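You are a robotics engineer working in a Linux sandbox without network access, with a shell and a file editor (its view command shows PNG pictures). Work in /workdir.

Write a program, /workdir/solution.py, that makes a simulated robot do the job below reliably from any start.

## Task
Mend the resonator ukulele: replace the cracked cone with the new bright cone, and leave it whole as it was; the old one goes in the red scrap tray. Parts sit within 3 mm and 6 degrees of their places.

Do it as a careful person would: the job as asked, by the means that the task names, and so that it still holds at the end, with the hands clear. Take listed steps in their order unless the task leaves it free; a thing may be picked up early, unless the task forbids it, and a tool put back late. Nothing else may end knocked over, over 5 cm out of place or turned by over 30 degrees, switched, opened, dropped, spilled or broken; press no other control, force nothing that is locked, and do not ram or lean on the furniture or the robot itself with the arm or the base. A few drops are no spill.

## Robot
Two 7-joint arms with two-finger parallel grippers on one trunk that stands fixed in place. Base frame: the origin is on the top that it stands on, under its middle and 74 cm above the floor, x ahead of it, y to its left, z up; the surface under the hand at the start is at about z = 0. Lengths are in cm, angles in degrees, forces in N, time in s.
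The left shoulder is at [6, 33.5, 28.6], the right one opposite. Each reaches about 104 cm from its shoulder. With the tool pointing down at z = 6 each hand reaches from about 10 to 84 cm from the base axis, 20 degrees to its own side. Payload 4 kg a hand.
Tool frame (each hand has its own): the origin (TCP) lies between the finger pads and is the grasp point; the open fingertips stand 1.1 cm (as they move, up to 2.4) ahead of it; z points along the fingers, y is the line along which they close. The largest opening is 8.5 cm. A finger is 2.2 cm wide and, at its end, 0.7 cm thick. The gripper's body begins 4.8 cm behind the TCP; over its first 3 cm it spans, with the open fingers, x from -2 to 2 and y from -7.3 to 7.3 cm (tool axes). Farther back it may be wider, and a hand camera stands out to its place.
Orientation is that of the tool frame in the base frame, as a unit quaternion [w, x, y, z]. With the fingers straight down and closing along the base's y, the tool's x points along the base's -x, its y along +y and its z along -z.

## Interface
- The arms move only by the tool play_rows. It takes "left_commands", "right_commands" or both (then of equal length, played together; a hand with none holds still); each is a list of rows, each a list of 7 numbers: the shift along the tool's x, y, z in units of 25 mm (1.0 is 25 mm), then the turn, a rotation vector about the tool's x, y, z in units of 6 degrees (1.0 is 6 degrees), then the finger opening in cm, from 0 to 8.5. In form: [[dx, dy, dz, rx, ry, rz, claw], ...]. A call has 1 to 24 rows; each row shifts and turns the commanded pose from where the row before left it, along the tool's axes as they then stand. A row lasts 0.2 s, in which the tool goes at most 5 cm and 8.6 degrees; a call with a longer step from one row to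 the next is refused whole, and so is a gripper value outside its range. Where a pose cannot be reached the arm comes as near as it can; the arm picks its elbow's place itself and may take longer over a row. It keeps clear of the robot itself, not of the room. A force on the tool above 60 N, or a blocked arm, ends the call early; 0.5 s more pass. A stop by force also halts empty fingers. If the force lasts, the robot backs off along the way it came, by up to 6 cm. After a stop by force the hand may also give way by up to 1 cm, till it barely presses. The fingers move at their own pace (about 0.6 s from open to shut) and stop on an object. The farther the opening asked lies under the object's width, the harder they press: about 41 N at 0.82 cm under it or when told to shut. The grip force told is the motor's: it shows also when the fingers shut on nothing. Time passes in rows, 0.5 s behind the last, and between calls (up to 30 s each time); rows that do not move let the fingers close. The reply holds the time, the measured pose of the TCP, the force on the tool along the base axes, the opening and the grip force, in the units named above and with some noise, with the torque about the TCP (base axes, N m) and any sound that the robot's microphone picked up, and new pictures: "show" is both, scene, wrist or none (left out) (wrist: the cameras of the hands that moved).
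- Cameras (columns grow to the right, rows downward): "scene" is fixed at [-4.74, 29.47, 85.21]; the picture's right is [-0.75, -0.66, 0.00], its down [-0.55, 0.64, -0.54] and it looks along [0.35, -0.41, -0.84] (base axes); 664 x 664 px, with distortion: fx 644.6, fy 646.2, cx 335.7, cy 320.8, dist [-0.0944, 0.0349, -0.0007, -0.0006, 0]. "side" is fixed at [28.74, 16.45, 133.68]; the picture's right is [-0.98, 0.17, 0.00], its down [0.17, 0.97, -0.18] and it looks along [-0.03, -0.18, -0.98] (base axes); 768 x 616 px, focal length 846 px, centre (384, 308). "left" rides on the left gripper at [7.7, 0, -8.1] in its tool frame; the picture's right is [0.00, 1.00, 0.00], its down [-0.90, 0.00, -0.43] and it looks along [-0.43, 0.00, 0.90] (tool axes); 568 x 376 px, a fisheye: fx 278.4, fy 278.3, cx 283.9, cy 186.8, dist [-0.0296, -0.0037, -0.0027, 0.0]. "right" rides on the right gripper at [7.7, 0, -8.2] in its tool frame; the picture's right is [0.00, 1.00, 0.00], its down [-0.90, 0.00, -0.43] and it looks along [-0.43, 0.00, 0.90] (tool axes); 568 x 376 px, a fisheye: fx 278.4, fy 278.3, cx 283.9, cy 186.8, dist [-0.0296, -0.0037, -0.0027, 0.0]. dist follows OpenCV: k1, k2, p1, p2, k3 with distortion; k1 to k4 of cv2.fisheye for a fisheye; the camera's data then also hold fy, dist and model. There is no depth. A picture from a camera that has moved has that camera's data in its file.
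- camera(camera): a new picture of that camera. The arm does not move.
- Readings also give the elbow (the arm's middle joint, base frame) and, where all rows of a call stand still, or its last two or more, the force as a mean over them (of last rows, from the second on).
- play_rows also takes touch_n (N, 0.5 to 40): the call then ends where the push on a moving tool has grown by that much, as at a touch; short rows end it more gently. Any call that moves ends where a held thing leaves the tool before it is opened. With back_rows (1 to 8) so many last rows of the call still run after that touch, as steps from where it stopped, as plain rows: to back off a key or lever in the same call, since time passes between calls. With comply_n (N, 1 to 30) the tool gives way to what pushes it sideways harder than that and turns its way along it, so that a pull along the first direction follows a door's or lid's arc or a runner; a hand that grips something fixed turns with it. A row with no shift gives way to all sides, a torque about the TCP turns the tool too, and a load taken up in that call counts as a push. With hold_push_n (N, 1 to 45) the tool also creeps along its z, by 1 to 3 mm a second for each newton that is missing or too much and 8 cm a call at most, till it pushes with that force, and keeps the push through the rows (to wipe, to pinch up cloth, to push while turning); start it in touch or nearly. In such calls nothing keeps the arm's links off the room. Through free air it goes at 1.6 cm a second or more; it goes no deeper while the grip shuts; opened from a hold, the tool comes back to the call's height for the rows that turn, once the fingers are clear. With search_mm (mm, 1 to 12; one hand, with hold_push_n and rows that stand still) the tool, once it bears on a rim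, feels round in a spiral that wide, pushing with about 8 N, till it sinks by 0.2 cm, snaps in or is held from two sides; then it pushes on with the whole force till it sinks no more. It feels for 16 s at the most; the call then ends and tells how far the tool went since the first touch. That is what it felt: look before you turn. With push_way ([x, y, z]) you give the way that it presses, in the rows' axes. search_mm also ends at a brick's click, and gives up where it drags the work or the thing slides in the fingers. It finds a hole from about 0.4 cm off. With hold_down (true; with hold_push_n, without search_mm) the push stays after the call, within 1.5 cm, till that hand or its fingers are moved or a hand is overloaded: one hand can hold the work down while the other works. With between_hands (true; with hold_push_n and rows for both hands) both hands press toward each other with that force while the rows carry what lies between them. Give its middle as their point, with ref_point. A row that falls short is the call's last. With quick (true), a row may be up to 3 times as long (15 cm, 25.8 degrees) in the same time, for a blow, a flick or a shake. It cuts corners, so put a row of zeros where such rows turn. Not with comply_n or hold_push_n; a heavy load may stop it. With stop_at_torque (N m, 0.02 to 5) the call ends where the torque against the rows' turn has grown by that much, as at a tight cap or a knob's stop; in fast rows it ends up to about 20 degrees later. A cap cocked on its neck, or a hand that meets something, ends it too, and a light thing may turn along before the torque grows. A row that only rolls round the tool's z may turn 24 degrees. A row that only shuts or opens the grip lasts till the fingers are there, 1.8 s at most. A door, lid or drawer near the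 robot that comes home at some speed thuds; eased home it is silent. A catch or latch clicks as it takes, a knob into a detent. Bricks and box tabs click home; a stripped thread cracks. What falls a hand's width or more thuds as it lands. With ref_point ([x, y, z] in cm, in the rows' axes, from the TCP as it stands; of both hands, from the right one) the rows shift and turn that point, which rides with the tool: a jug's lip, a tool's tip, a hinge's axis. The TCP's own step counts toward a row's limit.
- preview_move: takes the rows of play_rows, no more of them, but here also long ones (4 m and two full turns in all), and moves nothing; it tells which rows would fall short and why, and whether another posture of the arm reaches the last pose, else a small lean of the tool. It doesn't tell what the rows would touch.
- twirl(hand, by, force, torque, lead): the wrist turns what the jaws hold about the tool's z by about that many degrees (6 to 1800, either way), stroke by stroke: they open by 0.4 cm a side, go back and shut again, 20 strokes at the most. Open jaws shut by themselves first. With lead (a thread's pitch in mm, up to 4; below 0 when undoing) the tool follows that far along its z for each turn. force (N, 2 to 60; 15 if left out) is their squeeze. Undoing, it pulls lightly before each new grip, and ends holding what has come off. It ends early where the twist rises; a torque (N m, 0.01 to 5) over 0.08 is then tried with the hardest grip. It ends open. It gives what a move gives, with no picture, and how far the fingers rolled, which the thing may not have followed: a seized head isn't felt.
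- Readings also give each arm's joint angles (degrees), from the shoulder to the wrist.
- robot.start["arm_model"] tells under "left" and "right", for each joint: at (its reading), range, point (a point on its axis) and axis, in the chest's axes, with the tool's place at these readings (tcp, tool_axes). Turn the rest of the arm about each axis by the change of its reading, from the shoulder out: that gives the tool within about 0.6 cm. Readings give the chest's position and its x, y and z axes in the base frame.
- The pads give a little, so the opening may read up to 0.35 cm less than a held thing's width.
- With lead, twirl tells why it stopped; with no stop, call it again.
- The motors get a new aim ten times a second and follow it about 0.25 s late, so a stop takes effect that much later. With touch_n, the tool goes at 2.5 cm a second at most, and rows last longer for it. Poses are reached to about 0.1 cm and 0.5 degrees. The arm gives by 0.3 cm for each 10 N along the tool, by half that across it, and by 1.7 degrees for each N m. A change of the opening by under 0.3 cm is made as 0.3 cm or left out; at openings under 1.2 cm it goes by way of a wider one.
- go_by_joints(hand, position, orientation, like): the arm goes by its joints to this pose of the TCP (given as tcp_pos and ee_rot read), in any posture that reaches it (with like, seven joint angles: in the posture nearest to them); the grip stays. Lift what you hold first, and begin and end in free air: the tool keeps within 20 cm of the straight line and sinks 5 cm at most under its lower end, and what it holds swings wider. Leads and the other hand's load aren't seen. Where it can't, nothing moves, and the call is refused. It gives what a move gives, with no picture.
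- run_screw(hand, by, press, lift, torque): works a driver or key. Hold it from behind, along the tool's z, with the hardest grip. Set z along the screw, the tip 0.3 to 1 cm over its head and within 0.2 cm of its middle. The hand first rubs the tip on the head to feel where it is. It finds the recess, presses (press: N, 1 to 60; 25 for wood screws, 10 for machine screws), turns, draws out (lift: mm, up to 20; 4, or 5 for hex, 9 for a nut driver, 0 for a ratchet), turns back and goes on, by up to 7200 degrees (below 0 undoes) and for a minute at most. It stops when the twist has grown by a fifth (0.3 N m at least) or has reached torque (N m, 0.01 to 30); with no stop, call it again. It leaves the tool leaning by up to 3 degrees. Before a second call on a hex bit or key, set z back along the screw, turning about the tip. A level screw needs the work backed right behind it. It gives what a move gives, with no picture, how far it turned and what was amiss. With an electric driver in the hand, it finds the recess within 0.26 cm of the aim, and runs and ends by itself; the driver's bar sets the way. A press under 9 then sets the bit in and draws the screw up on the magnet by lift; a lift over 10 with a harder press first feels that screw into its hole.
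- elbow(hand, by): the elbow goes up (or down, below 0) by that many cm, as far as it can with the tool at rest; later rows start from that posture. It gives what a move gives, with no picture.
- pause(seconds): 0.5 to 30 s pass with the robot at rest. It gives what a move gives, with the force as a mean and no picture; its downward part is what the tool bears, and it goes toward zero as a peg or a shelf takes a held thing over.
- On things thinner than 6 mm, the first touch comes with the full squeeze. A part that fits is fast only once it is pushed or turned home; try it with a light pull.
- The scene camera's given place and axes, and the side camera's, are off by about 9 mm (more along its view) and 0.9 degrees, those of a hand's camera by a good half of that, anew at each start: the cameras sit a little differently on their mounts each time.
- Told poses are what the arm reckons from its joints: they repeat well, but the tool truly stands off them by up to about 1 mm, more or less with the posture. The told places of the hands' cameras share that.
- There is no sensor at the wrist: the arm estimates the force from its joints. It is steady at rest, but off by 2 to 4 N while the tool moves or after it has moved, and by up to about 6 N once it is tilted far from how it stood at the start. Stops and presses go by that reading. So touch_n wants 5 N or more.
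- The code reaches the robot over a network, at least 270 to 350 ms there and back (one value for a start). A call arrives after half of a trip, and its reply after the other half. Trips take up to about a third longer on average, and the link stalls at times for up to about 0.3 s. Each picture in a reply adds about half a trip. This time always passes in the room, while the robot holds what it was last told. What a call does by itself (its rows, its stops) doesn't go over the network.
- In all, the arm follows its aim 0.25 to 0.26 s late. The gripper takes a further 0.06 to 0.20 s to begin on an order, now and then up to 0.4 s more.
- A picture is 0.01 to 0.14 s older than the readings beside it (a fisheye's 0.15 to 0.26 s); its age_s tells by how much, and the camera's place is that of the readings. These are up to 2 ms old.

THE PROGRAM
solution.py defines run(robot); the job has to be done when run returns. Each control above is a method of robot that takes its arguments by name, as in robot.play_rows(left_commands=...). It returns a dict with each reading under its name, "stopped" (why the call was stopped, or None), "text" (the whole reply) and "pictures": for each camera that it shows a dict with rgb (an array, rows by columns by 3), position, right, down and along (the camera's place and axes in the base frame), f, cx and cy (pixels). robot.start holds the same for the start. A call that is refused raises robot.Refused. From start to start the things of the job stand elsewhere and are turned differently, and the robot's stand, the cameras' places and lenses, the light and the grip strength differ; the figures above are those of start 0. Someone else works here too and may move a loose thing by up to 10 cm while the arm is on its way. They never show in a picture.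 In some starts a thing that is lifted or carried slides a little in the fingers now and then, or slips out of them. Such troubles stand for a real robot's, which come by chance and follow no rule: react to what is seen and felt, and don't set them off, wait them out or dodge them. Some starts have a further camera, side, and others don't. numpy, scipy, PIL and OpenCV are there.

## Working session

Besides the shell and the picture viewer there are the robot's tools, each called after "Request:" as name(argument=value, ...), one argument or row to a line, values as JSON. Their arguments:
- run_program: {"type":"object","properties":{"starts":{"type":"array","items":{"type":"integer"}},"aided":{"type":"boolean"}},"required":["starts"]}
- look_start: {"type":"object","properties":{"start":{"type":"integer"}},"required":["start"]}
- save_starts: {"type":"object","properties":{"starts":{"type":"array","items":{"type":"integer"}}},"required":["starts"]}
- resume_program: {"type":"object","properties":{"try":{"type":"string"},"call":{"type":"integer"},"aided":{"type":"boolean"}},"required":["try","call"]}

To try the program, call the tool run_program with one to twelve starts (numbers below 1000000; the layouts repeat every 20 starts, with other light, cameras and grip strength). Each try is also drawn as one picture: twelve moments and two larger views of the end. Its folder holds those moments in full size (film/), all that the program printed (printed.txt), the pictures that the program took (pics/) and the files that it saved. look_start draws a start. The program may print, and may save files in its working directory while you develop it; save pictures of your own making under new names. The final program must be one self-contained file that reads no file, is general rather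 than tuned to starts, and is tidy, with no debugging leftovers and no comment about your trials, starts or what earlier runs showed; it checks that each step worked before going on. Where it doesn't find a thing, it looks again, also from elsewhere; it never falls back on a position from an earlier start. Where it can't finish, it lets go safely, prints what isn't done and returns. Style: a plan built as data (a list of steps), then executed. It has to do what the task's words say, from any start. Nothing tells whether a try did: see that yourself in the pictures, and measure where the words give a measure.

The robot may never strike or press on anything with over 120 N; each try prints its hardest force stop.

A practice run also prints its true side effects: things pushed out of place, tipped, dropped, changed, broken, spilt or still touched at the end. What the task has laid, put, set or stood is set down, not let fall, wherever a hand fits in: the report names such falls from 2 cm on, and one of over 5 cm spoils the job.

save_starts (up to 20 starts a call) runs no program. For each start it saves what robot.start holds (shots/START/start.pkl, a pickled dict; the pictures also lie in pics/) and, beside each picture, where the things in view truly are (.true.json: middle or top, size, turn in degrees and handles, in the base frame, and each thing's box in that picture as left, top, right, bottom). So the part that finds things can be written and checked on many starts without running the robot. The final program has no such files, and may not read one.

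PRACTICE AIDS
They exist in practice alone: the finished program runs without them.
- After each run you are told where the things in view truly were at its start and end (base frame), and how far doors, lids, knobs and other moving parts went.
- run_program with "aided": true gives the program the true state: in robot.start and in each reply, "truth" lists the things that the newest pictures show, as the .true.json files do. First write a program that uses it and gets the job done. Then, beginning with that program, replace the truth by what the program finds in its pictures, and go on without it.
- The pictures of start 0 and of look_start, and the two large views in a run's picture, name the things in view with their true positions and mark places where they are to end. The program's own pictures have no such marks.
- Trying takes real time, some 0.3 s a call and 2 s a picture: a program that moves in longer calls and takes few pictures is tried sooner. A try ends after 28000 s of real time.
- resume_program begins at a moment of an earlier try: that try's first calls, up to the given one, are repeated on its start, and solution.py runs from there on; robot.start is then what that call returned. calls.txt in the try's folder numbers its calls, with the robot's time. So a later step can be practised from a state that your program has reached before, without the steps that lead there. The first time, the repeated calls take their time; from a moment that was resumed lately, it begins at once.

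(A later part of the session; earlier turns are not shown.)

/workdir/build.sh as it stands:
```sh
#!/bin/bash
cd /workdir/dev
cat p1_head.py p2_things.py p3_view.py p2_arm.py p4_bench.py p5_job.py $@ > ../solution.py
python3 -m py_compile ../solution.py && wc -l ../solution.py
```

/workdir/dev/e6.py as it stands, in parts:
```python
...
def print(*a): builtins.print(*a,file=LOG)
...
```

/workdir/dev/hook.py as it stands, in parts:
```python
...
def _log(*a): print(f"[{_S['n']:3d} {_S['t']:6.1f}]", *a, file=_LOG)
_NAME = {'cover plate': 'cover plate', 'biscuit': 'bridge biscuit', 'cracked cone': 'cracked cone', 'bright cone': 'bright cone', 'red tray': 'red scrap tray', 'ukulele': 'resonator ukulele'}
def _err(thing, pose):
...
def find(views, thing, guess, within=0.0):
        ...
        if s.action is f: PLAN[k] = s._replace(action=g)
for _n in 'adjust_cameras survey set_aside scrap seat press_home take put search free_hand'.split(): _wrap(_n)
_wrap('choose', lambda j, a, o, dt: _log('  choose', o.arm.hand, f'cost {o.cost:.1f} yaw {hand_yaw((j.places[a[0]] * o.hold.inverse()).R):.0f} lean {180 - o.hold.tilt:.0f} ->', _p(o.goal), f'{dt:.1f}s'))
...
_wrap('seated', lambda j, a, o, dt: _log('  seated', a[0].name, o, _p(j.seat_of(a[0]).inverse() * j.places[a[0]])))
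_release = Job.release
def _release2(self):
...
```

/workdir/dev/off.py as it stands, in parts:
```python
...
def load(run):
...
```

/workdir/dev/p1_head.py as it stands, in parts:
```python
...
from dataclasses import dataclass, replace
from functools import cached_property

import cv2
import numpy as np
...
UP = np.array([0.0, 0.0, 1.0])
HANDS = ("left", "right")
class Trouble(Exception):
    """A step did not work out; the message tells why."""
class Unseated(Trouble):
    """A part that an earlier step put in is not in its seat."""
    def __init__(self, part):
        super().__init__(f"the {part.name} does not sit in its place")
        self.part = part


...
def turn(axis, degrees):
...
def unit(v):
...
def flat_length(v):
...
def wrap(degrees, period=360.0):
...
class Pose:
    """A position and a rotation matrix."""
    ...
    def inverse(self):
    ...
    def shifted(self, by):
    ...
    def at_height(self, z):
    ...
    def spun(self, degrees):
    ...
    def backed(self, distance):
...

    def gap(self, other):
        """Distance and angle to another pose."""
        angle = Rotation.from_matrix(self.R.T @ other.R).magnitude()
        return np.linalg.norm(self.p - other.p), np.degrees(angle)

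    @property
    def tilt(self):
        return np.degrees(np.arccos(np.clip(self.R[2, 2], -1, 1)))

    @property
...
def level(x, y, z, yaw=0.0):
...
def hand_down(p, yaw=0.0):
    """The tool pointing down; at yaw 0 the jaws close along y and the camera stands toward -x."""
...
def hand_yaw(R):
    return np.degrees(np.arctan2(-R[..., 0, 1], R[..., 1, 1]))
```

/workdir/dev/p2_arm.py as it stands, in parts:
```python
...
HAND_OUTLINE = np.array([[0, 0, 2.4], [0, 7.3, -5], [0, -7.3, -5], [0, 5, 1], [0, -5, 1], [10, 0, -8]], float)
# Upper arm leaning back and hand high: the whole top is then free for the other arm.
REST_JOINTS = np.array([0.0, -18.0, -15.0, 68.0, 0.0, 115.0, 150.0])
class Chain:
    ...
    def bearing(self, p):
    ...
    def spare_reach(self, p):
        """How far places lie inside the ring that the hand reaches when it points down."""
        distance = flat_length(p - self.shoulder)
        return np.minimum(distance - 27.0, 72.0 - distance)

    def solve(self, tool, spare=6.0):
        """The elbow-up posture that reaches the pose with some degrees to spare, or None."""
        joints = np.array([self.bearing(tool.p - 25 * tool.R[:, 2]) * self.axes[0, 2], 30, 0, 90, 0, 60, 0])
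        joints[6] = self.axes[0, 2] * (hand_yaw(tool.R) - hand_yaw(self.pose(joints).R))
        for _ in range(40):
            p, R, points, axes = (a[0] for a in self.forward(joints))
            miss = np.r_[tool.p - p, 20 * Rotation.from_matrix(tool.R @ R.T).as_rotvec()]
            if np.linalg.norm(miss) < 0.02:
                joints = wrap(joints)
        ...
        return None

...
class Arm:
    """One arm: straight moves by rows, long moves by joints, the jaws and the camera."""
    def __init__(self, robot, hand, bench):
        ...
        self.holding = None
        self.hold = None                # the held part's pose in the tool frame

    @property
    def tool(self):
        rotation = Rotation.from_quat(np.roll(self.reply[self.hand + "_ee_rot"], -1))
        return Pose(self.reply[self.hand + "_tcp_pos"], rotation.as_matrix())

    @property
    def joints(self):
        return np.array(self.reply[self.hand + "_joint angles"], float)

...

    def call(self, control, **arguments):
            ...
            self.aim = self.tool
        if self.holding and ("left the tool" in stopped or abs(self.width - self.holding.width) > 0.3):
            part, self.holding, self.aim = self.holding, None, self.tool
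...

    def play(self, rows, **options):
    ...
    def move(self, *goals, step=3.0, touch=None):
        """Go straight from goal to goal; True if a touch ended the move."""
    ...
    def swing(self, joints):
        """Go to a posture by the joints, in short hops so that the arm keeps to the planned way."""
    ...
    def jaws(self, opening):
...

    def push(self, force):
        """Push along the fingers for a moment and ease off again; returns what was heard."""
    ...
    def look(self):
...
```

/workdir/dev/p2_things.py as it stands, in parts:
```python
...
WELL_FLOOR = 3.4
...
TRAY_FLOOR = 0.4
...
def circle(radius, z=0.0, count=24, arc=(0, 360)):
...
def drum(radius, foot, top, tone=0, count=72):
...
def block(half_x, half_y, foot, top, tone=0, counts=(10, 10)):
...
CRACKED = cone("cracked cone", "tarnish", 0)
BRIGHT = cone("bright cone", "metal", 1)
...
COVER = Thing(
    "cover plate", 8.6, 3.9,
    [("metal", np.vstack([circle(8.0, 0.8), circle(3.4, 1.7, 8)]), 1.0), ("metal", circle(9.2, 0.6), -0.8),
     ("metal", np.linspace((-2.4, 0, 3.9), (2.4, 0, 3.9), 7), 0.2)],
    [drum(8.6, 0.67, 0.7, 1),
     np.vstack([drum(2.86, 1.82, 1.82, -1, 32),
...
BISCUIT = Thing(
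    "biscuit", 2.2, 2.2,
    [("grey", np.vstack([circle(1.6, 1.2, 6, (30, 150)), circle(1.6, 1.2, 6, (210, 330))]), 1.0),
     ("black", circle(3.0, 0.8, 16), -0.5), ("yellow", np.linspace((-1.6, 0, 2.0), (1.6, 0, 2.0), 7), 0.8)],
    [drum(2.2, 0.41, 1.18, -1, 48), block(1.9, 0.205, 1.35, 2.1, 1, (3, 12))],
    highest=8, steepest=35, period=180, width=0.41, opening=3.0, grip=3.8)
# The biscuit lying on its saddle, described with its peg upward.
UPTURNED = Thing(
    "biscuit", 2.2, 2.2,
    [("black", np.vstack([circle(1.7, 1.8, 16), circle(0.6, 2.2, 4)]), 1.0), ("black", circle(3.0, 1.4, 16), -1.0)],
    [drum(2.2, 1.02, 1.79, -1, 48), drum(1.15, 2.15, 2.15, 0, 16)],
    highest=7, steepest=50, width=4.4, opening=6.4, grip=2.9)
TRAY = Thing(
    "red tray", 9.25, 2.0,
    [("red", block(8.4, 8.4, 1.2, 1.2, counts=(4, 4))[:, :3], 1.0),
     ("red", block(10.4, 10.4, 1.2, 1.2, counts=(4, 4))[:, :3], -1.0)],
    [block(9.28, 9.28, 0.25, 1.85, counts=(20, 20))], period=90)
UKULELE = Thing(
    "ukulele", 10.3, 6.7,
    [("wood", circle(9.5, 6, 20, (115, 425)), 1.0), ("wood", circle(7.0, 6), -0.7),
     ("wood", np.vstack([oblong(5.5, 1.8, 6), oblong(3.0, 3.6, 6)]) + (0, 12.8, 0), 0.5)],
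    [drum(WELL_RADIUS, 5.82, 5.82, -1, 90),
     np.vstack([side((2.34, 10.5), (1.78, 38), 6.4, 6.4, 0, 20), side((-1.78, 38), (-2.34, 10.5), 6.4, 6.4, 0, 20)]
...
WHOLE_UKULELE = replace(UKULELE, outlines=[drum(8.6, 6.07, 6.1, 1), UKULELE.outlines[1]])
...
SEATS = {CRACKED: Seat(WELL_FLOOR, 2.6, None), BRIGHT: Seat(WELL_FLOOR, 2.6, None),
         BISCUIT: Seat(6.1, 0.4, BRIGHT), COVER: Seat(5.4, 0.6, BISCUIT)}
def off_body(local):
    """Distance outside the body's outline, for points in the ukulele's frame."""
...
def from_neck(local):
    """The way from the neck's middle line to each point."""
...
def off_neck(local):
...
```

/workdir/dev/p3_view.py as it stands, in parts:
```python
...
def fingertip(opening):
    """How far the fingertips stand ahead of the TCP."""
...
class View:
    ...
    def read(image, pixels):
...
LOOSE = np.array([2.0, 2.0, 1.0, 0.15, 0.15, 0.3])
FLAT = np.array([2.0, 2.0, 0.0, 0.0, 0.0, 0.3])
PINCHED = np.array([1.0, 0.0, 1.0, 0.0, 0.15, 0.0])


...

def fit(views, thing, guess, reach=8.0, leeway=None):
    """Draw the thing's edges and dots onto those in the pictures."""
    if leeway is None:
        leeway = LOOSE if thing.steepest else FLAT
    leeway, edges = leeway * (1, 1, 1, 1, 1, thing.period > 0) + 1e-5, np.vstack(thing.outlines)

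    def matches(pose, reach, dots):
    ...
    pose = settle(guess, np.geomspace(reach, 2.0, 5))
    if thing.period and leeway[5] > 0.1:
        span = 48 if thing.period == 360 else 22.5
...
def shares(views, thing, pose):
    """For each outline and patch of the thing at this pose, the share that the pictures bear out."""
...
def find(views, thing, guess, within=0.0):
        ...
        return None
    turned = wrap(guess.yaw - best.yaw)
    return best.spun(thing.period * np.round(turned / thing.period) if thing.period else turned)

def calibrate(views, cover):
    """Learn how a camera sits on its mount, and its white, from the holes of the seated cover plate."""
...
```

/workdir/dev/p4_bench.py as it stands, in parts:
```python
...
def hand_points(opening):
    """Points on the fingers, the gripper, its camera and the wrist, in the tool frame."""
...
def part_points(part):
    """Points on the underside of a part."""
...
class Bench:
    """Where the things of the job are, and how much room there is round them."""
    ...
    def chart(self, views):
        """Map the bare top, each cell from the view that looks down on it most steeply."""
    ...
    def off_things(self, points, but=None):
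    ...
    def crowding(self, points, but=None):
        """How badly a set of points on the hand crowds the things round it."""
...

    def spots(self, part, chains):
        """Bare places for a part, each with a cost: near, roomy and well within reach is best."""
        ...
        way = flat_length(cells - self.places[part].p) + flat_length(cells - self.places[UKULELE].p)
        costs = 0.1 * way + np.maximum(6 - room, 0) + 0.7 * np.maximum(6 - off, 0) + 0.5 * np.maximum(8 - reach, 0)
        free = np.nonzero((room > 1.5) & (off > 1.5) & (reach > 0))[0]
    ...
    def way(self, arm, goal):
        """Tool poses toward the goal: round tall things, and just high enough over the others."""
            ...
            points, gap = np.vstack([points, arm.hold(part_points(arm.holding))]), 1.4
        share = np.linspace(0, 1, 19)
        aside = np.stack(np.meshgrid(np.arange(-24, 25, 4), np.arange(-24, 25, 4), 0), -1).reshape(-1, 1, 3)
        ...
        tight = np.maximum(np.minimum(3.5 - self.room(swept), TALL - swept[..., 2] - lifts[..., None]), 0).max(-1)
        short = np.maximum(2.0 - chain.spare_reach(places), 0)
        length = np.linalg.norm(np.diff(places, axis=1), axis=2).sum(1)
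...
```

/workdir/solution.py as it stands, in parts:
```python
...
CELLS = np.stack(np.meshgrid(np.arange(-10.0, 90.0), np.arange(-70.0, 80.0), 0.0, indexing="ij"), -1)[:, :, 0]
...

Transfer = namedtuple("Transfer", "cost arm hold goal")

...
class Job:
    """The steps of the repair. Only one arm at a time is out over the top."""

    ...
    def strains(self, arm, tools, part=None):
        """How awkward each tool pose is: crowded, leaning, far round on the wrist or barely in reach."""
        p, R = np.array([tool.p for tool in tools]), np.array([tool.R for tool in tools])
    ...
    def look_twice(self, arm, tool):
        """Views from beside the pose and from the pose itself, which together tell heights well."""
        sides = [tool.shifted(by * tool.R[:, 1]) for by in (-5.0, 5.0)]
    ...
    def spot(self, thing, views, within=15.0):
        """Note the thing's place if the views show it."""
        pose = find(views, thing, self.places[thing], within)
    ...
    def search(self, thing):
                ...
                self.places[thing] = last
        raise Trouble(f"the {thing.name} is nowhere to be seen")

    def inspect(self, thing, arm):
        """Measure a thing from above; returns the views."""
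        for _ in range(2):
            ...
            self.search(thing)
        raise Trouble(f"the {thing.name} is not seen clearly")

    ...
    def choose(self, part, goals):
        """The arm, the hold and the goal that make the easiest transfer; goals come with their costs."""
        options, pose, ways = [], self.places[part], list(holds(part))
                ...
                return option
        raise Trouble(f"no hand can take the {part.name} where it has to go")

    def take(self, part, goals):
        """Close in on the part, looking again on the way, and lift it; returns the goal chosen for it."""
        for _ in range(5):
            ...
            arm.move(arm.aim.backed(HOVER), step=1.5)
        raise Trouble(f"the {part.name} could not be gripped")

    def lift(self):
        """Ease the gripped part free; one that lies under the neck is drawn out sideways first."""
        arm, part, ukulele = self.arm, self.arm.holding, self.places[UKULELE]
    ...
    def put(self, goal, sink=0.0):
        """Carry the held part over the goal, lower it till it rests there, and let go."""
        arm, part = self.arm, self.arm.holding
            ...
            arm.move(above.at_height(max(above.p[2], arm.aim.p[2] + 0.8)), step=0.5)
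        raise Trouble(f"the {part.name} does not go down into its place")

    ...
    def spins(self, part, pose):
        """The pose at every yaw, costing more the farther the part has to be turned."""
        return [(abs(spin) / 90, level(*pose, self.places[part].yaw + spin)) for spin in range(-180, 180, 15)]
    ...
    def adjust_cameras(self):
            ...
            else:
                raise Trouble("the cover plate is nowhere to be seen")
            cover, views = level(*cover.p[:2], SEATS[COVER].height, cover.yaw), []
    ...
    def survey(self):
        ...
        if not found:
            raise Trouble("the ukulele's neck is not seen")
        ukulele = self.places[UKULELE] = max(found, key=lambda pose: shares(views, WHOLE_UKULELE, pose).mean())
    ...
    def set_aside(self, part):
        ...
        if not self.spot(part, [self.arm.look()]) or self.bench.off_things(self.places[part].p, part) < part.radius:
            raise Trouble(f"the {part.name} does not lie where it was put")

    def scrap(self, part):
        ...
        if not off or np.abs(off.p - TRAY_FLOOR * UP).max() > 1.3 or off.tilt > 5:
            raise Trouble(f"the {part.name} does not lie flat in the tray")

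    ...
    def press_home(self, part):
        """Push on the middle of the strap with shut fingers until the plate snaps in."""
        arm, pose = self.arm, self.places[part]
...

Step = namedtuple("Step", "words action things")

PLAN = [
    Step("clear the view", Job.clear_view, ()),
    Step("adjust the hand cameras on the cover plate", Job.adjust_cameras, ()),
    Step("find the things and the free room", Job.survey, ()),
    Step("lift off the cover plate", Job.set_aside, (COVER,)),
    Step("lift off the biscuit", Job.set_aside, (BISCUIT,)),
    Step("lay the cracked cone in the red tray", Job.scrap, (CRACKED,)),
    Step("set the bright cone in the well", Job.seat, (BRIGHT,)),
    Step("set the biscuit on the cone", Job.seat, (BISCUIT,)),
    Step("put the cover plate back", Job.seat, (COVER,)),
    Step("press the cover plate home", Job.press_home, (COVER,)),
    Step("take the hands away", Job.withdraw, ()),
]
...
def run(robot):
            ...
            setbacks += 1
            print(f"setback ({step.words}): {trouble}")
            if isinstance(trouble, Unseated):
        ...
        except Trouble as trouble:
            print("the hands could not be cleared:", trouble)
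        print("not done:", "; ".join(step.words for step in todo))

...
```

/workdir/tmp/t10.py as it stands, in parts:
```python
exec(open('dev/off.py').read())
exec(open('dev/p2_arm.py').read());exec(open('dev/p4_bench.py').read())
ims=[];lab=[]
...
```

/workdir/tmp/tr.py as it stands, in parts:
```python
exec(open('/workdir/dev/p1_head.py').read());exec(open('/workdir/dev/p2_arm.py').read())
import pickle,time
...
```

```bash
cd /workdir && cp -r dev dev_v1 && python3 - <<'EOF'
import re
def sub(f,a,b,n=1):
    s=open(f).read();assert s.count(a)>=1,(f,a);open(f,'w').write(s.replace(a,b) if n==0 else s.replace(a,b,n))
f='dev/p1_head.py'
sub(f,'''    def gap(self, other):
        """Distance and angle to another pose."""
        angle = Rotation.from_matrix(self.R.T @ other.R).magnitude()
        return np.linalg.norm(self.p - other.p), np.degrees(angle)
''','''    def gap(self, other):
        """Distance and angle to another pose."""
        angle = Rotation.from_matrix(self.R.T @ other.R).magnitude()
        return np.linalg.norm(self.p - other.p), np.degrees(angle)

    def near(self, other, distance):
        """Whether another pose lies within the distance, where ten degrees count as 1 cm."""
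        return np.dot(self.gap(other), (1.0, 0.1)) < distance
''')
sub(f,"from functools import cached_property\n","from functools import cached_property\nfrom itertools import product\n")
sub(f,'''R[..., 1, 1]))

''','''R[..., 1, 1]))
''')
f='dev/p2_things.py'
sub(f,"[drum(2.2, 0.41, 1.18, -1, 48), block(1.9, 0.205, 1.35, 2.1, 1, (3, 12))],",
 "[drum(2.19, 0.41, 1.18, -1, 48), np.vstack([block(1.9, 0.205, foot, 2.1, 1, (3, 12)) for foot in (1.35, 2.1)])],")
sub(f,'''    "biscuit", 2.2, 2.2,
    [("black", np.vstack([circle(1.7, 1.8, 16), circle(0.6, 2.2, 4)]), 1.0), ("black", circle(3.0, 1.4, 16), -1.0)],
    [drum(2.2, 1.02, 1.79, -1, 48), drum(1.15, 2.15, 2.15, 0, 16)],
    highest=7, steepest=50, width=4.4, opening=6.4, grip=2.9)
''','''    "upturned biscuit", 2.2, 2.2,
    [("black", np.vstack([circle(1.7, 1.8, 16), circle(0.6, 2.2, 4)]), 1.0), ("black", circle(3.0, 1.4, 16), -1.0),
     ("black", circle(0.1, 2.2, 3), 0.3)],
    [drum(2.19, 1.02, 1.79, -1, 48), drum(1.15, 2.15, 2.15, 0, 16)],
    highest=7, steepest=50, width=4.4, opening=6.4, grip=2.9)
OTHER_SIDE = {BISCUIT: UPTURNED, UPTURNED: BISCUIT}
''')
f='dev/p3_view.py'
sub(f,"PINCHED = np.array([1.0, 0.0, 1.0, 0.0, 0.15, 0.0])\n","")
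sub(f,'''def fit(views, thing, guess, reach=8.0, leeway=None):
    """Draw the thing's edges and dots onto those in the pictures."""
    if leeway is None:
        leeway = LOOSE if thing.steepest else FLAT
    leeway, edges = leeway * (1, 1, 1, 1, 1, thing.period > 0) + 1e-5, np.vstack(thing.outlines)
''','''def fit(views, thing, guess, reach=8.0):
    """Draw the thing's edges and dots onto those in the pictures."""
    leeway = (LOOSE if thing.steepest else FLAT) * (1, 1, 1, 1, 1, thing.period > 0) + 1e-5
    edges = np.vstack(thing.outlines)
''')
sub(f,"    if thing.period and leeway[5] > 0.1:","    if thing.period:")
sub(f,'''    turned = wrap(guess.yaw - best.yaw)
''','''    if thing.radius * np.radians(best.tilt) < 0.2:
        middle = thing.height / 2 * UP
        best = level(*best(middle) - middle, best.yaw)
    turned = wrap((best.heading if thing is UPTURNED else guess.yaw) - best.yaw)
''')
sub('dev/p1_head.py','''    @property
    def yaw(self):''','''    @property
    def heading(self):
        """The direction toward which it tilts."""
        return np.degrees(np.arctan2(self.R[1, 2], self.R[0, 2]))

    @property
    def yaw(self):''')
f='dev/p2_arm.py'
sub(f,'''        self.hold = None                # the held part's pose in the tool frame
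''','''        self.hold = None                # the held part's pose in the tool frame
        self.held_width = 0.0
''')
sub(f,'''abs(self.width - self.holding.width) > 0.3):''','''self.width < self.held_width - 0.25):''')
sub(f,'''    def push(self, force):''','''    def grip(self, part, pose):
        """Shut the jaws; True if they stop at the width of the part."""
        self.jaws(0.0)
        if max(part.width / 2, part.width - 0.45) < self.width < part.width + 0.25:
            self.holding, self.hold, self.held_width = part, self.tool.inverse() * pose, self.width
        return self.holding is part

    def feel(self):
        """Feel round in a small spiral till the held part sinks into its seat."""
        down = -UP @ self.tool.R
        self.play([[0, 0, 0, 0, 0, 0, self.opening]] * 2, hold_push_n=8.0, search_mm=4.0, push_way=down.tolist())
        self.aim = self.tool

    def push(self, force):''')
f='dev/p4_bench.py'
sub(f,"share = np.linspace(0, 1, 19)","share = np.linspace(0, 1, int(4 + np.dot(start.gap(goal), (0.4, 0.1))))")
EOF
cat > dev/p5_job.py <<'EOF'


# -------------------------------------------------------------------------------------- job

# High places from which the hands overlook the top; each arm comes and goes by its first one.
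LOOKOUTS = {"left": [hand_down([34, 18, 33]), hand_down([46, 36, 33], 35), hand_down([24, -5, 33])],
            "right": [hand_down([27, -5, 33]), hand_down([42, -14, 33]), hand_down([30, 12, 33])]}
# Views of the seated cover plate for the left camera, as x, y, z and yaw; the right one's are mirrored.
CALIBRATION = [(0, 0, 14.6, 0), (-2, -7, 9.6, 0), (-5, 4, 11.6, 45), (0, -1, 9.1, 90)]
HOVER = 8.0
TOUCH = 6.0
# An upturned biscuit rests at the first tilt. From the second, standing on its rim, it tips onto its peg.
RESTING_TILT, TIPPING_TILT = 24.0, 116.0
# The hold across its rim from far over on its high side, from where the wrist can swing it that far.
TIPPING_HOLD = (hand_down([0, 0, 1.4], 180) * Pose([0, 0, 0], turn("y", 81)) * Pose([0.4, 0, -1.4])).inverse()

Transfer = namedtuple("Transfer", "cost arm hold goal")


def holds(part):
    """The ways to hold a part from above, each as a cost and the part's pose in the tool frame."""
    ways = []
    for yaw, lean in product(range(0, 360, part.period or 15), (0, -15, 15, -30, 30)):
        tips = hand_down([0, 0, part.grip - 2.4 + 1.1 * abs(np.sin(np.radians(lean)))], yaw)
        ways.append((abs(lean) / 6, Pose(tips.p, tips.R @ turn("y", lean)).backed(2.4).inverse()))
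    return ways


def tipped(place, heading, tilt):
    """The upturned biscuit at this tilt, with its rim on the top."""
    pose = Pose([*place[:2], 0], turn("z", heading) @ turn("y", tilt))
    return pose.at_height(-pose([(UPTURNED.radius, 0, 1.0), (UPTURNED.radius, 0, 1.8)])[:, 2].min())


class Job:
    """The steps of the repair. Only one arm at a time is out over the top."""

    def __init__(self, robot):
        self.bench = Bench()
        self.places = self.bench.places
        self.arms = [Arm(robot, hand, self.bench) for hand in HANDS]
        self.arm = None

    # ------------------------------------------------------------------------ getting about

    def go(self, arm, tool):
        if arm is not self.arm:
            self.withdraw()
            arm.swing(arm.chain.solve(LOOKOUTS[arm.hand][0]))
            self.arm = arm
        if not arm.aim.near(tool, 0.05):
            arm.move(*self.bench.way(arm, tool), tool)

    def withdraw(self):
        if self.arm:
            self.go(self.arm, LOOKOUTS[self.arm.hand][0])
            self.arm.swing(REST_JOINTS)
            self.arm = None

    def strains(self, arm, tools, part=None):
        """How awkward each tool pose is: crowded, leaning, far round on the wrist or barely in reach."""
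        p, R = np.array([tool.p for tool in tools]), np.array([tool.R for tool in tools])
        points = p[:, None] + hand_points(part.opening if part else arm.opening) @ R.transpose(0, 2, 1)
        wrist = p - 22.0 * R[:, :, 2]
        roll = arm.chain.side * (hand_yaw(R) - arm.chain.bearing(wrist)) % 360
        lean = np.degrees(np.arccos(np.clip(-R[:, 2, 2], -1, 1)))
        return (self.bench.crowding(points, part) + lean / 10 + np.abs(roll - 50) / 90 + 0.2 * np.maximum(20 - roll, 0)
                + np.maximum(3 - arm.chain.spare_reach(wrist), 0) + 3.0 * (arm is not self.arm))

    def over(self, thing, arms):
        """The arm and the pose from which it best looks down on a thing."""
        point = self.places[thing].p + (WELL_FLOOR * UP if thing is UKULELE else 0)
        tools = [hand_down(point + (dx, dy, 14.0), yaw) for yaw in range(0, 360, 15)
                 for dx, dy in ((0, 0), (-5, 0), (5, 0), (0, -5), (0, 5))]
        options = [(cost + flat_length(tool.p - point) / 3, arm, tool)
                   for arm in arms for cost, tool in zip(self.strains(arm, tools), tools)]
        for _, arm, tool in sorted(options, key=lambda option: option[0])[:60]:
            if arm.chain.solve(tool) is not None:
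                return arm, tool
        raise Trouble(f"no hand gets over the {thing.name}")

    # ------------------------------------------------------------------------------ looking

    def look_twice(self, arm, tool):
        """Views from beside the pose and from the pose itself, which together tell heights well."""
        sides = [tool.shifted(by * tool.R[:, 1]) for by in (-5.0, 5.0)]
        sides = [sides[k] for k in np.argsort(self.strains(arm, sides)) if arm.chain.solve(sides[k]) is not None]
        views = []
        for pose in sides[:1] + [tool]:
            self.go(arm, pose)
            views.append(arm.look())
        return views

    def spot(self, thing, views, within=15.0):
        """Note the thing's place if the views show it."""
        guess = self.places[thing]
        pose = find(views, thing, guess, within)
        if pose is not None:
            self.places[thing] = pose
            return True
        if thing in OTHER_SIDE and len(views) > 1:
            pose = find(views, OTHER_SIDE[thing], guess, within)
            if pose is not None:
                del self.places[thing]
                self.places[OTHER_SIDE[thing]] = pose
                raise Trouble("the biscuit has turned over")
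        return False

    def search(self, thing):
        """Look for a thing that is not where it was, from round that place and from the lookouts."""
        last, arms = self.places[thing], sorted(self.arms, key=lambda arm: arm is not self.arm)
        arm, tool = self.over(thing, arms)
        posts = [(arm, tool.backed(6.0))] + [(arm, tool) for arm in arms for tool in LOOKOUTS[arm.hand]]
        for arm, tool in posts:
            self.go(arm, tool)
            arm.jaws(8.5)
            if self.spot(thing, self.look_twice(arm, tool), 25.0 + flat_length(tool.p - last.p)):
                if self.spot(thing, self.look_twice(*self.over(thing, self.arms))):
                    return
                self.places[thing] = last
        raise Trouble(f"the {thing.name} is nowhere to be seen")

    def inspect(self, thing, arm):
        """Measure a thing from above; returns the views."""
        for _ in range(2):
            views = self.look_twice(*self.over(thing, [arm]))
            if self.spot(thing, views):
                return views
            self.search(thing)
        raise Trouble(f"the {thing.name} is not seen clearly")

    def check_grip(self):
        """See how the held part sits in the fingers now; of the biscuit they hide too much for that."""
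        arm, part = self.arm, self.arm.holding
        if part in OTHER_SIDE:
            return
        views = [arm.look()]
        for pitch, slide in product((0, -10, 10), (0.0, 0.7, 1.4)):
            guess = arm.tool * Pose([0, 0, 0], turn("y", pitch)) * arm.hold
            pose = fit(views, part, guess.shifted(-slide * UP), 12.0)
            if shares(views, part, pose)[0] > 0.65:
                arm.hold = arm.tool.inverse() * pose
                return

    # ----------------------------------------------------------------------------- handling

    def choose(self, part, goals, ways=None):
        """The arm, the hold and the goal that make the easiest transfer; goals come with their costs."""
        options, pose, ways = [], self.places[part], ways or holds(part)
        for arm in self.arms:
            costs = self.strains(arm, [pose * hold.inverse() for _, hold in ways], part) + [cost for cost, _ in ways]
            for k in np.argsort(costs)[:8]:
                hold, grasp = ways[k][1], pose * ways[k][1].inverse()
                if all(arm.chain.solve(tool) is not None for tool in (grasp, grasp.backed(HOVER))):
                    ends = self.strains(arm, [goal * hold.inverse() for _, goal in goals], part)
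                    options += [Transfer(costs[k] + end + cost, arm, hold, goal) for end, (cost, goal) in zip(ends, goals)]
        for option in sorted(options, key=lambda option: option.cost)[:150]:
            release = option.goal * option.hold.inverse()
            if all(option.arm.chain.solve(tool) is not None for tool in (release, release.backed(HOVER))):
                return option
        raise Trouble(f"no hand can take the {part.name} where it has to go")

    def take(self, part, goals, ways=None):
        """Close in on the part, looking again on the way, and lift it; returns the goal chosen for it."""
        for _ in range(5):
            _, arm, hold, goal = self.choose(part, goals(), ways)
            planned = self.places[part]
            self.go(arm, (planned * hold.inverse()).backed(HOVER))
            arm.jaws(part.opening)
            views = self.look_twice(arm, arm.aim)
            if not self.spot(part, views):
                self.search(part)
            elif self.places[part].near(planned, 2.0):
                if self.close_in(part, hold, views):
                    self.lift()
                    return goal
                arm.jaws(part.opening)
                arm.move(arm.aim.backed(HOVER), step=1.5)
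        raise Trouble(f"the {part.name} could not be gripped")

    def close_in(self, part, hold, views):
        """Lower the jaws round the part and grip it, unless a last look shows that it has moved."""
        arm, seen = self.arm, self.places[part]
        if arm.move((seen * hold.inverse()).backed(2.5), step=1.5, touch=12.0):
            return False
        views = views + [arm.look()]
        if not self.spot(part, views[-1:]) or flat_length(self.places[part].p - seen.p) > 0.4:
            return False
        pose = self.places[part] = find(views, part, seen) or seen
        arm.move((pose * hold.inverse()).backed(2.0))
        arm.move(pose * hold.inverse(), step=0.5, touch=8.0)
        return arm.grip(part, pose)

    def lift(self):
        """Ease the gripped part free; one that lies under the neck is drawn out sideways first."""
        arm, part, ukulele = self.arm, self.arm.holding, self.places[UKULELE]
        local = ukulele.inverse() * self.places[part]
        under = local(part_points(part))
        if ((off_neck(under) < 0.5) & (off_body(under) > 0) & (under[:, 2] < 2.0)).any():
            away = unit(from_neck(local.p)) * (part.radius + 2.0 - off_neck(local.p))
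            arm.move(arm.aim.shifted(0.3 * UP), arm.aim.shifted(0.3 * UP + ukulele.R @ away), step=0.8)
        arm.move(arm.aim.shifted(1.2 * UP), step=0.4)
        self.check_grip()

    def line_up(self, pose):
        """Bring the held part to the pose from above, minding how it sits in the fingers."""
        arm = self.arm
        for _ in range(3):
            self.check_grip()
            tool = pose * arm.hold.inverse()
            if arm.aim.near(tool, 0.4):
                break
            arm.move(tool.at_height(max(tool.p[2], arm.aim.p[2])))
            if arm.move(tool, step=0.5, touch=8.0):
                arm.move(arm.aim.shifted(UP))
        arm.move(tool, step=0.5, touch=8.0)

    def put(self, goal, sink=0.0):
        """Carry the held part over the goal, lower it till it rests there, and let go."""
        arm, part = self.arm, self.arm.holding

        def height():
            return (arm.tool * arm.hold).p[2] - goal.p[2]

        arm.move(*self.bench.way(arm, goal * arm.hold.inverse()), step=2.0)
        for _ in range(3):
            self.line_up(goal.shifted((sink + 1.0) * UP))
            touched = arm.move(goal.shifted(-0.8 * UP) * arm.hold.inverse(), step=0.2, touch=TOUCH)
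            if sink and height() > 0.25:
                arm.feel()
            if touched and height() < (0.4 if sink and part is not BISCUIT else 0.9):
                return self.release()
            arm.move(arm.aim.shifted(UP), step=0.5)
        raise Trouble(f"the {part.name} does not go down into its place")

    def release(self):
        arm, part = self.arm, self.arm.holding
        arm.holding, self.places[part] = None, arm.tool * arm.hold
        arm.move(arm.aim.shifted(0.1 * UP))
        arm.jaws(part.opening)
        arm.move(arm.aim.backed(HOVER), step=1.5)

    def free_hand(self):
        """Set down what is still held, close by if there is room, and back off."""
        arm = self.arm
        if arm and arm.holding:
            part, goals = arm.holding, self.parking(arm.holding)
            tools = [goal * arm.hold.inverse() for _, goal in goals]
            order = np.argsort(self.strains(arm, tools, part) + [cost for cost, _ in goals])
            try:
                self.put(next(goals[k][1] for k in order if arm.chain.solve(tools[k]) is not None))
            except (Trouble, StopIteration):
                if arm.holding:
                    arm.move(arm.aim.at_height(2.0), step=0.3, touch=TOUCH)
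                    self.release()
        if arm and arm.aim.p[2] < 16.0:
            arm.move(arm.aim.at_height(16.0), step=1.5)

    def turn_over(self):
        """Stand the upturned biscuit on its rim so that it tips upright; first move it, if it lies badly."""
        def goals(tilt):
            spots = self.bench.spots(UPTURNED, [arm.chain for arm in self.arms], 12.0)
            return [(cost, tipped(place, heading, tilt)) for cost, place in spots for heading in range(0, 360, 30)]

        def strains(poses):
            return np.min([self.strains(arm, [pose * TIPPING_HOLD.inverse() for pose in poses], UPTURNED)
                           for arm in self.arms], axis=0)

        resting = goals(RESTING_TILT)
        costs = strains([pose for _, pose in resting])
        if strains([self.places[UPTURNED]]) > costs.min() + 3.5:
            self.put(self.take(UPTURNED, lambda: [(cost + 3 * more, pose) for (cost, pose), more in zip(resting, costs)]))
        goal = self.take(UPTURNED, lambda: goals(TIPPING_TILT), [(0.0, TIPPING_HOLD)])
        self.put(goal)
        del self.places[UPTURNED]
        self.places[BISCUIT] = level(*goal(3.0 * UP)[:2], 0.0, goal.heading + 90)

    # -------------------------------------------------------------------------------- goals

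    def spins(self, part, pose):
        """The pose at every yaw, costing more the farther the part has to be turned."""
        return [(abs(spin) / 90, level(*pose, self.places[part].yaw + spin)) for spin in range(-180, 180, 15)]

    def parking(self, part):
        spots = self.bench.spots(part, [arm.chain for arm in self.arms])
        return [(cost + more, goal) for cost, place in spots for more, goal in self.spins(part, place)[::2]]

    def seat_of(self, part):
        ukulele = self.places[UKULELE]
        middle = self.places[BRIGHT].p if part is BISCUIT else ukulele.p
        return level(*middle[:2], SEATS[part].height, ukulele.yaw)

    def seats(self, part):
        seat = self.seat_of(part)
        return [(0.0, seat), (20.0, seat.spun(180))] if part.period else self.spins(part, seat.p)

    def seated(self, part, views):
        if not self.spot(part, views):
            return False
        off = self.seat_of(part).inverse() * self.places[part]
        turned = abs(wrap(off.yaw, part.period)) if part.period else 0.0
        return max(flat_length(off.p), abs(off.p[2]), part.radius * np.radians(off.tilt)) < 0.28 and turned < 4.0

    # -------------------------------------------------------------------------------- steps

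    def clear_view(self):
        for arm in self.arms:
            x, y, z = arm.aim.p
            arm.move(Pose([x, np.clip(y, -30, 30), z], arm.aim.R))
        self.arms[0].swing(REST_JOINTS)

    def adjust_cameras(self):
        for arm in self.arms[::-1]:
            for tool in LOOKOUTS[arm.hand]:
                self.go(arm, tool)
                cover = find([arm.look()], COVER, self.places.get(COVER, level(*tool.p[:2], 0.0)), 60.0)
                if cover is not None:
                    break
            else:
                raise Trouble("the cover plate is nowhere to be seen")
            cover, views = level(*cover.p[:2], SEATS[COVER].height, cover.yaw), []
            for x, y, z, yaw in CALIBRATION:
                self.go(arm, hand_down(cover.p + (x, y * arm.chain.side, z), yaw * arm.chain.side))
                views.append(arm.look())
            self.places[COVER] = calibrate(views, cover)

    def survey(self):
        arm, cover, views = self.arms[0], self.places[COVER], []
        for tool in LOOKOUTS[arm.hand]:
            self.go(arm, tool)
            views.append(arm.look())
        found = [find(views, WHOLE_UKULELE, cover.at_height(0.0).spun(angle)) for angle in (0, 180)]
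        found = [pose for pose in found if pose is not None]
        if not found:
            raise Trouble("the ukulele's neck is not seen")
        ukulele = self.places[UKULELE] = max(found, key=lambda pose: shares(views, WHOLE_UKULELE, pose).mean())
        for part in (COVER, BISCUIT, CRACKED):
            self.places[part] = ukulele.at_height(SEATS[part].height)
        for view in views:
            view.ukulele = ukulele
        for thing in (TRAY, BRIGHT):
            self.places[thing] = ukulele
            if not any(self.spot(thing, views[:k + 1], 60.0) for k in range(len(views))[::-1]):
                self.search(thing)
        self.bench.chart(views)

    def set_aside(self, part):
        self.put(self.take(part, lambda: self.parking(part)))
        if not self.spot(part, [self.arm.look()]) or self.bench.off_things(self.places[part].p, part) < part.radius:
            raise Trouble(f"the {part.name} does not lie where it was put")

    def scrap(self, part):
        def goals():
            return self.spins(part, self.places[TRAY].p + TRAY_FLOOR * UP)

        self.inspect(TRAY, self.choose(part, goals()).arm)
        self.put(self.take(part, goals))
        views = self.inspect(TRAY, self.arm)
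        off = self.spot(part, views) and self.places[TRAY].inverse() * self.places[part]
        if not off or np.abs(off.p - TRAY_FLOOR * UP).max() > 1.3 or off.tilt > 5:
            raise Trouble(f"the {part.name} does not lie flat in the tray")

    def seat(self, part):
        if flat_length(self.places[part].p - self.places[UKULELE].p) < UKULELE.radius + part.radius:
            self.set_aside(part)
        base = SEATS[part].base
        views = self.inspect(UKULELE, self.choose(part, self.seats(part)).arm)
        if base and not self.seated(base, views):
            raise Unseated(base)
        self.put(self.take(part, lambda: self.seats(part)), SEATS[part].sink)
        if not self.seated(part, self.look_twice(self.arm, self.arm.aim)):
            raise Trouble(f"the {part.name} does not sit in its place")

    def press_home(self, part):
        """Push on the middle of the strap with shut fingers until the plate snaps in."""
        arm, pose = self.arm, self.places[part]
        tools = [pose * hand_down([0, 0, part.height + fingertip(0.0)], yaw) for yaw in (0, 180)]
        tool = tools[np.argmin(self.strains(arm, tools, part))]
        self.go(arm, tool.backed(4.0))
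        arm.jaws(0.0)
        arm.move(tool.backed(0.8), step=1.0)
        snapped = False
        for force in (22.0, 30.0):
            if not snapped:
                arm.move(tool.backed(-0.5), step=0.2, touch=TOUCH)
                snapped = "snap" in arm.push(force)
        arm.move(tool.backed(HOVER), step=1.5)
        arm.jaws(part.opening)
        if not self.seated(part, self.look_twice(arm, arm.aim)) or not snapped:
            raise Unseated(part)

    def recover(self):
        self.free_hand()
        if UPTURNED in self.places:
            self.turn_over()


# ------------------------------------------------------------------------------------- plan

Step = namedtuple("Step", "words action things")

PLAN = [
    Step("clear the view", Job.clear_view, ()),
    Step("adjust the hand cameras on the cover plate", Job.adjust_cameras, ()),
    Step("find the things and the free room", Job.survey, ()),
    Step("lift off the cover plate", Job.set_aside, (COVER,)),
    Step("lift off the biscuit", Job.set_aside, (BISCUIT,)),
    Step("lay the cracked cone in the red tray", Job.scrap, (CRACKED,)),
    Step("set the bright cone in the well", Job.seat, (BRIGHT,)),
    Step("set the biscuit on the cone", Job.seat, (BISCUIT,)),
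    Step("put the cover plate back", Job.seat, (COVER,)),
    Step("press the cover plate home", Job.press_home, (COVER,)),
    Step("take the hands away", Job.withdraw, ()),
]
RECOVER = Step("recover from the setback", Job.recover, ())
MOST_SETBACKS = 20


def run(robot):
    job, todo, setbacks = Job(robot), list(PLAN), 0
    while todo and setbacks < MOST_SETBACKS:
        step = todo[0]
        try:
            step.action(job, *step.things)
            print("done:", todo.pop(0).words)
        except Trouble as trouble:
            setbacks += 1
            print(f"setback ({step.words}): {trouble}")
            if isinstance(trouble, Unseated):
                todo.insert(0, next(s for s in PLAN if s.action is Job.seat and s.things == (trouble.part,)))
            if step is not RECOVER:
                todo.insert(0, RECOVER)
    if todo:
        try:
            job.free_hand()
            job.withdraw()
        except Trouble as trouble:
            print("the hands could not be cleared:", trouble)
        print("not done:", "; ".join(step.words for step in todo))
EOF
python3 - <<'EOF'
def sub(f,a,b):
    s=open(f).read();assert s.count(a)==1,(f,a);open(f,'w').write(s.replace(a,b))
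f='/workdir/dev/p4_bench.py'
sub(f,"def spots(self, part, chains):","def spots(self, part, chains, wanted=6.0):")
sub(f,"costs = 0.1 * way + np.maximum(6 - room, 0) + 0.7 * np.maximum(6 - off, 0) + 0.5 * np.maximum(8 - reach, 0)",
 "cramped = np.maximum(wanted - room, 0) + 0.7 * np.maximum(wanted - off, 0)\n        costs = 0.1 * way + cramped + 0.5 * np.maximum(8 - reach, 0)")
sub(f,"short = np.maximum(2.0 - chain.spare_reach(places), 0)","short = np.maximum(2.0 - chain.spare_reach(places - WRIST * turns[..., 2]), 0)")
sub('/workdir/dev/p5_job.py',"wrist = p - 22.0 * R[:, :, 2]","wrist = p - WRIST * R[:, :, 2]")
sub('/workdir/dev/p2_arm.py',"# Upper arm leaning","WRIST = 25.0                            # how far it lies behind the TCP\n# Upper arm leaning")
sub('/workdir/dev/p2_arm.py',"tool.p - 25 * tool.R[:, 2]","tool.p - WRIST * tool.R[:, 2]")
sub('/workdir/dev/p2_arm.py','"""How far places lie inside the ring that the hand reaches when it points down."""','"""How far places of the wrist lie inside the ring that it reaches."""')
f='/workdir/dev/hook.py'
sub(f,"_NAME = {","_NAME = {'upturned biscuit': 'bridge biscuit', ")
sub(f,"take put search free_hand'","take put search free_hand turn_over'")
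sub(f,"_release = Job.release","_feel = Arm.feel\ndef _feel2(self):\n    p = self.tool.p; _feel(self); _log('  feel', self.tool.p - p)\nArm.feel = _feel2\n_release = Job.release")
EOF
python3 - <<'EOF'
import pickle,numpy as np
s=pickle.load(open('/workdir/shots/0/start.pkl','rb'))
m=s['arm_model']['left'];print(np.round(m['point'],1),m['tcp'],m['range'])
EOF
./build.sh hook.py
```

```text
[[  6.   33.  -12.8]
 [  6.   33.5   0. ]
 [ 13.8  33.9  19.6]
 [ 21.2  33.1  39.3]
 [ 36.1  20.1  32.7]
 [ 43.9  13.8  29.3]
 [ 43.9  13.8  12.5]] [43.9, 13.84, -1.66] [[-175.0, 175.0], [-126.0, 126.0], [-175.0, 175.0], [2.0, 145.0], [-175.0, 175.0], [-117.0, 117.0], [-175.0, 175.0]]
1457 ../solution.py
```

```bash
cd /workdir && sed -i 's/^WRIST = 25.0 /WRIST = 31.0 /' dev/p2_arm.py && ./build.sh && cat > tmp/u5.py <<'EOF'
import pickle,types,time
exec(open('/workdir/solution.py').read())
np.set_printoptions(precision=2,suppress=True,linewidth=170)
s=pickle.load(open('/workdir/shots/0/start.pkl','rb'))
job=Job(types.SimpleNamespace(start=s));job.arm=job.arms[0]
W=np.array([34.8,-4.5,0]);P=job.places
P[UKULELE]=level(*W);P[CRACKED]=level(*W[:2],3.4);P[BRIGHT]=level(W[0]-12.5,W[1]+21,0);P[TRAY]=level(W[0]-8.5,W[1]-23.5,0);P[COVER]=level(14,-3,0)
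tall=(CELLS[...,0]>W[0]+12)&(abs(CELLS[...,1]-W[1]-5)<16)|(CELLS[...,1]<W[1]-39)|(CELLS[...,0]<4)|(CELLS[...,0]>70)|(CELLS[...,1]>60)
job.bench.rooms=ndimage.distance_transform_edt(~tall)
def goals(tilt):
    spots=job.bench.spots(UPTURNED,[a.chain for a in job.arms],12.0)
    return [(c,tipped(p,h,tilt)) for c,p in spots for h in range(0,360,30)]
def strains(poses): return np.min([job.strains(a,[p*TIPPING_HOLD.inverse() for p in poses],UPTURNED) for a in job.arms],axis=0)
print(tipped([0,0],0,24).p,tipped([0,0],0,116).p)
t=tipped([0,0],0,24)*TIPPING_HOLD.inverse();print(t.p,t.R[:,2],t(hand_points(4.4))[:,2].min())
t=tipped([0,0],0,116)*TIPPING_HOLD.inverse();print(t.p,t.R[:,2],t(hand_points(4.4))[:,2].min())
for h in range(0,360,45):
    P[UPTURNED]=tipped([22,-15],h,24)
    t0=time.time();resting=goals(24);costs=strains([p for _,p in resting])
    o=job.choose(UPTURNED,[(c+3*m,p) for (c,p),m in zip(resting,costs)])
    print(h,strains([P[UPTURNED]]),costs.min().round(1),o.arm.hand,round(o.cost,1),o.goal.p,round(o.goal.heading),strains([o.goal]))
    P[UPTURNED]=o.goal
    o=job.choose(UPTURNED,goals(116),[(0,TIPPING_HOLD)])
    print('    ',o.arm.hand,round(o.cost,1),o.goal.p,round(o.goal.heading),o.arm.chain.solve(P[UPTURNED]*o.hold.inverse()).round(),o.arm.chain.solve(o.goal*o.hold.inverse()).round(),round(time.time()-t0,1))
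EOF
python3 tmp/u5.py
```

```text
1381 ../solution.py
[ 0.    0.   -0.02] [0.   0.   2.77]
[-0.39  0.    2.36] [ 0.84 -0.   -0.54] 0.26503157294572555
[2.39 0.   3.07] [-0.57 -0.   -0.82] 0.6784802214073014
0 [19.74] 5.8 left 34.6 [52.   30.   -0.02] -120 [5.79]
     left 13.7 [54.   30.    2.77] -150 [-19.  72.  -1.  62. -33.  93. 152.] [ 28.  43.   6. 129. 118.  27.  10.] 0.2
45 [12.2] 5.8 left 34.1 [52.   30.   -0.02] -120 [5.79]
     left 13.7 [54.   30.    2.77] -150 [-19.  72.  -1.  62. -33.  93. 152.] [ 28.  43.   6. 129. 118.  27.  10.] 0.2
90 [16.62] 5.8 left 34.7 [52.   30.   -0.02] -120 [5.79]
     left 13.7 [54.   30.    2.77] -150 [-19.  72.  -1.  62. -33.  93. 152.] [ 28.  43.   6. 129. 118.  27.  10.] 0.2
135 [12.27] 5.8 left 32.1 [52.   32.   -0.02] -120 [5.81]
     left 13.6 [54.   32.    2.77] -150 [-21.  73.  -1.  60. -32.  95. 152.] [ 25.  42.   7. 130. 124.  27.   6.] 0.2
180 [8.4] 5.8 left 33.0 [52.   32.   -0.02] -120 [5.81]
     left 13.6 [54.   32.    2.77] -150 [-21.  73.  -1.  60. -32.  95. 152.] [ 25.  42.   7. 130. 124.  27.   6.] 0.2
225 [8.61] 5.8 left 32.9 [52.   32.   -0.02] -120 [5.81]
     left 13.6 [54.   32.    2.77] -150 [-21.  73.  -1.  60. -32.  95. 152.] [ 25.  42.   7. 130. 124.  27.   6.] 0.2
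270 [14.72] 5.8 left 32.6 [52.   30.   -0.02] -120 [5.79]
     left 13.7 [54.   30.    2.77] -150 [-19.  72.  -1.  62. -33.  93. 152.] [ 28.  43.   6. 129. 118.  27.  10.] 0.2
315 [11.52] 5.8 left 34.7 [52.   30.   -0.02] -120 [5.79]
     left 13.7 [54.   30.    2.77] -150 [-19.  72.  -1.  62. -33.  93. 152.] [ 28.  43.   6. 129. 118.  27.  10.] 0.2
```

```bash
cd /workdir && python3 - <<'EOF'
def sub(f,a,b):
    s=open(f).read();assert s.count(a)==1,(f,a);open(f,'w').write(s.replace(a,b))
f='/workdir/dev/p5_job.py'
sub(f,'''        lean = np.degrees(np.arccos(np.clip(-R[:, 2, 2], -1, 1)))
        return (self.bench.crowding(points, part) + lean / 10 + np.abs(roll - 50) / 90 + 0.2 * np.maximum(20 - roll, 0)
                + np.maximum(3 - arm.chain.spare_reach(wrist), 0) + 3.0 * (arm is not self.arm))
''','''        lean = np.degrees(np.arccos(np.clip(-R[:, 2, 2], -1, 1)))
        outward = flat_length(p - arm.chain.shoulder) - flat_length(wrist - arm.chain.shoulder)
        return (self.bench.crowding(points, part) + lean / 10 + np.maximum(np.abs(outward) - 8, 0) / 3
                + np.abs(roll - 50) / 90 + 0.2 * np.maximum(20 - roll, 0)
                + np.maximum(3 - arm.chain.spare_reach(wrist), 0) + 3.0 * (arm is not self.arm))
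''')
sub(f,"self.arms], 12.0)","self.arms], 9.0)")
EOF
./build.sh && sed -i 's/,12.0)/,9.0)/' tmp/u5.py && python3 tmp/u5.py | head -10; ./build.sh hook.py
```

```text
1383 ../solution.py
[ 0.    0.   -0.02] [0.   0.   2.77]
[-0.39  0.    2.36] [ 0.84 -0.   -0.54] 0.26503157294572555
[2.39 0.   3.07] [-0.57 -0.   -0.82] 0.6784802214073014
0 [19.74] 8.4 left 41.2 [ 22.   -14.    -0.02] -150 [8.86]
     left 18.2 [ 48.   -26.     2.77] 180 [ 39.  64.  -2.  90. -57.  67. 152.] [70. 64.  2. 63. 43. 49. 83.] 0.2
45 [14.86] 8.4 left 40.7 [ 22.   -14.    -0.02] -150 [8.86]
     left 18.2 [ 48.   -26.     2.77] 180 [ 39.  64.  -2.  90. -57.  67. 152.] [70. 64.  2. 63. 43. 49. 83.] 0.2
90 [20.9] 8.4 left 41.9 [ 22.   -14.    -0.02] -150 [8.86]
     left 18.2 [ 48.   -26.     2.77] 180 [ 39.  64.  -2.  90. -57.  67. 152.] [70. 64.  2. 63. 43. 49. 83.] 0.2
135 [13.02] 8.4 left 38.5 [ 22.   -14.    -0.02] -150 [8.86]
1459 ../solution.py
```

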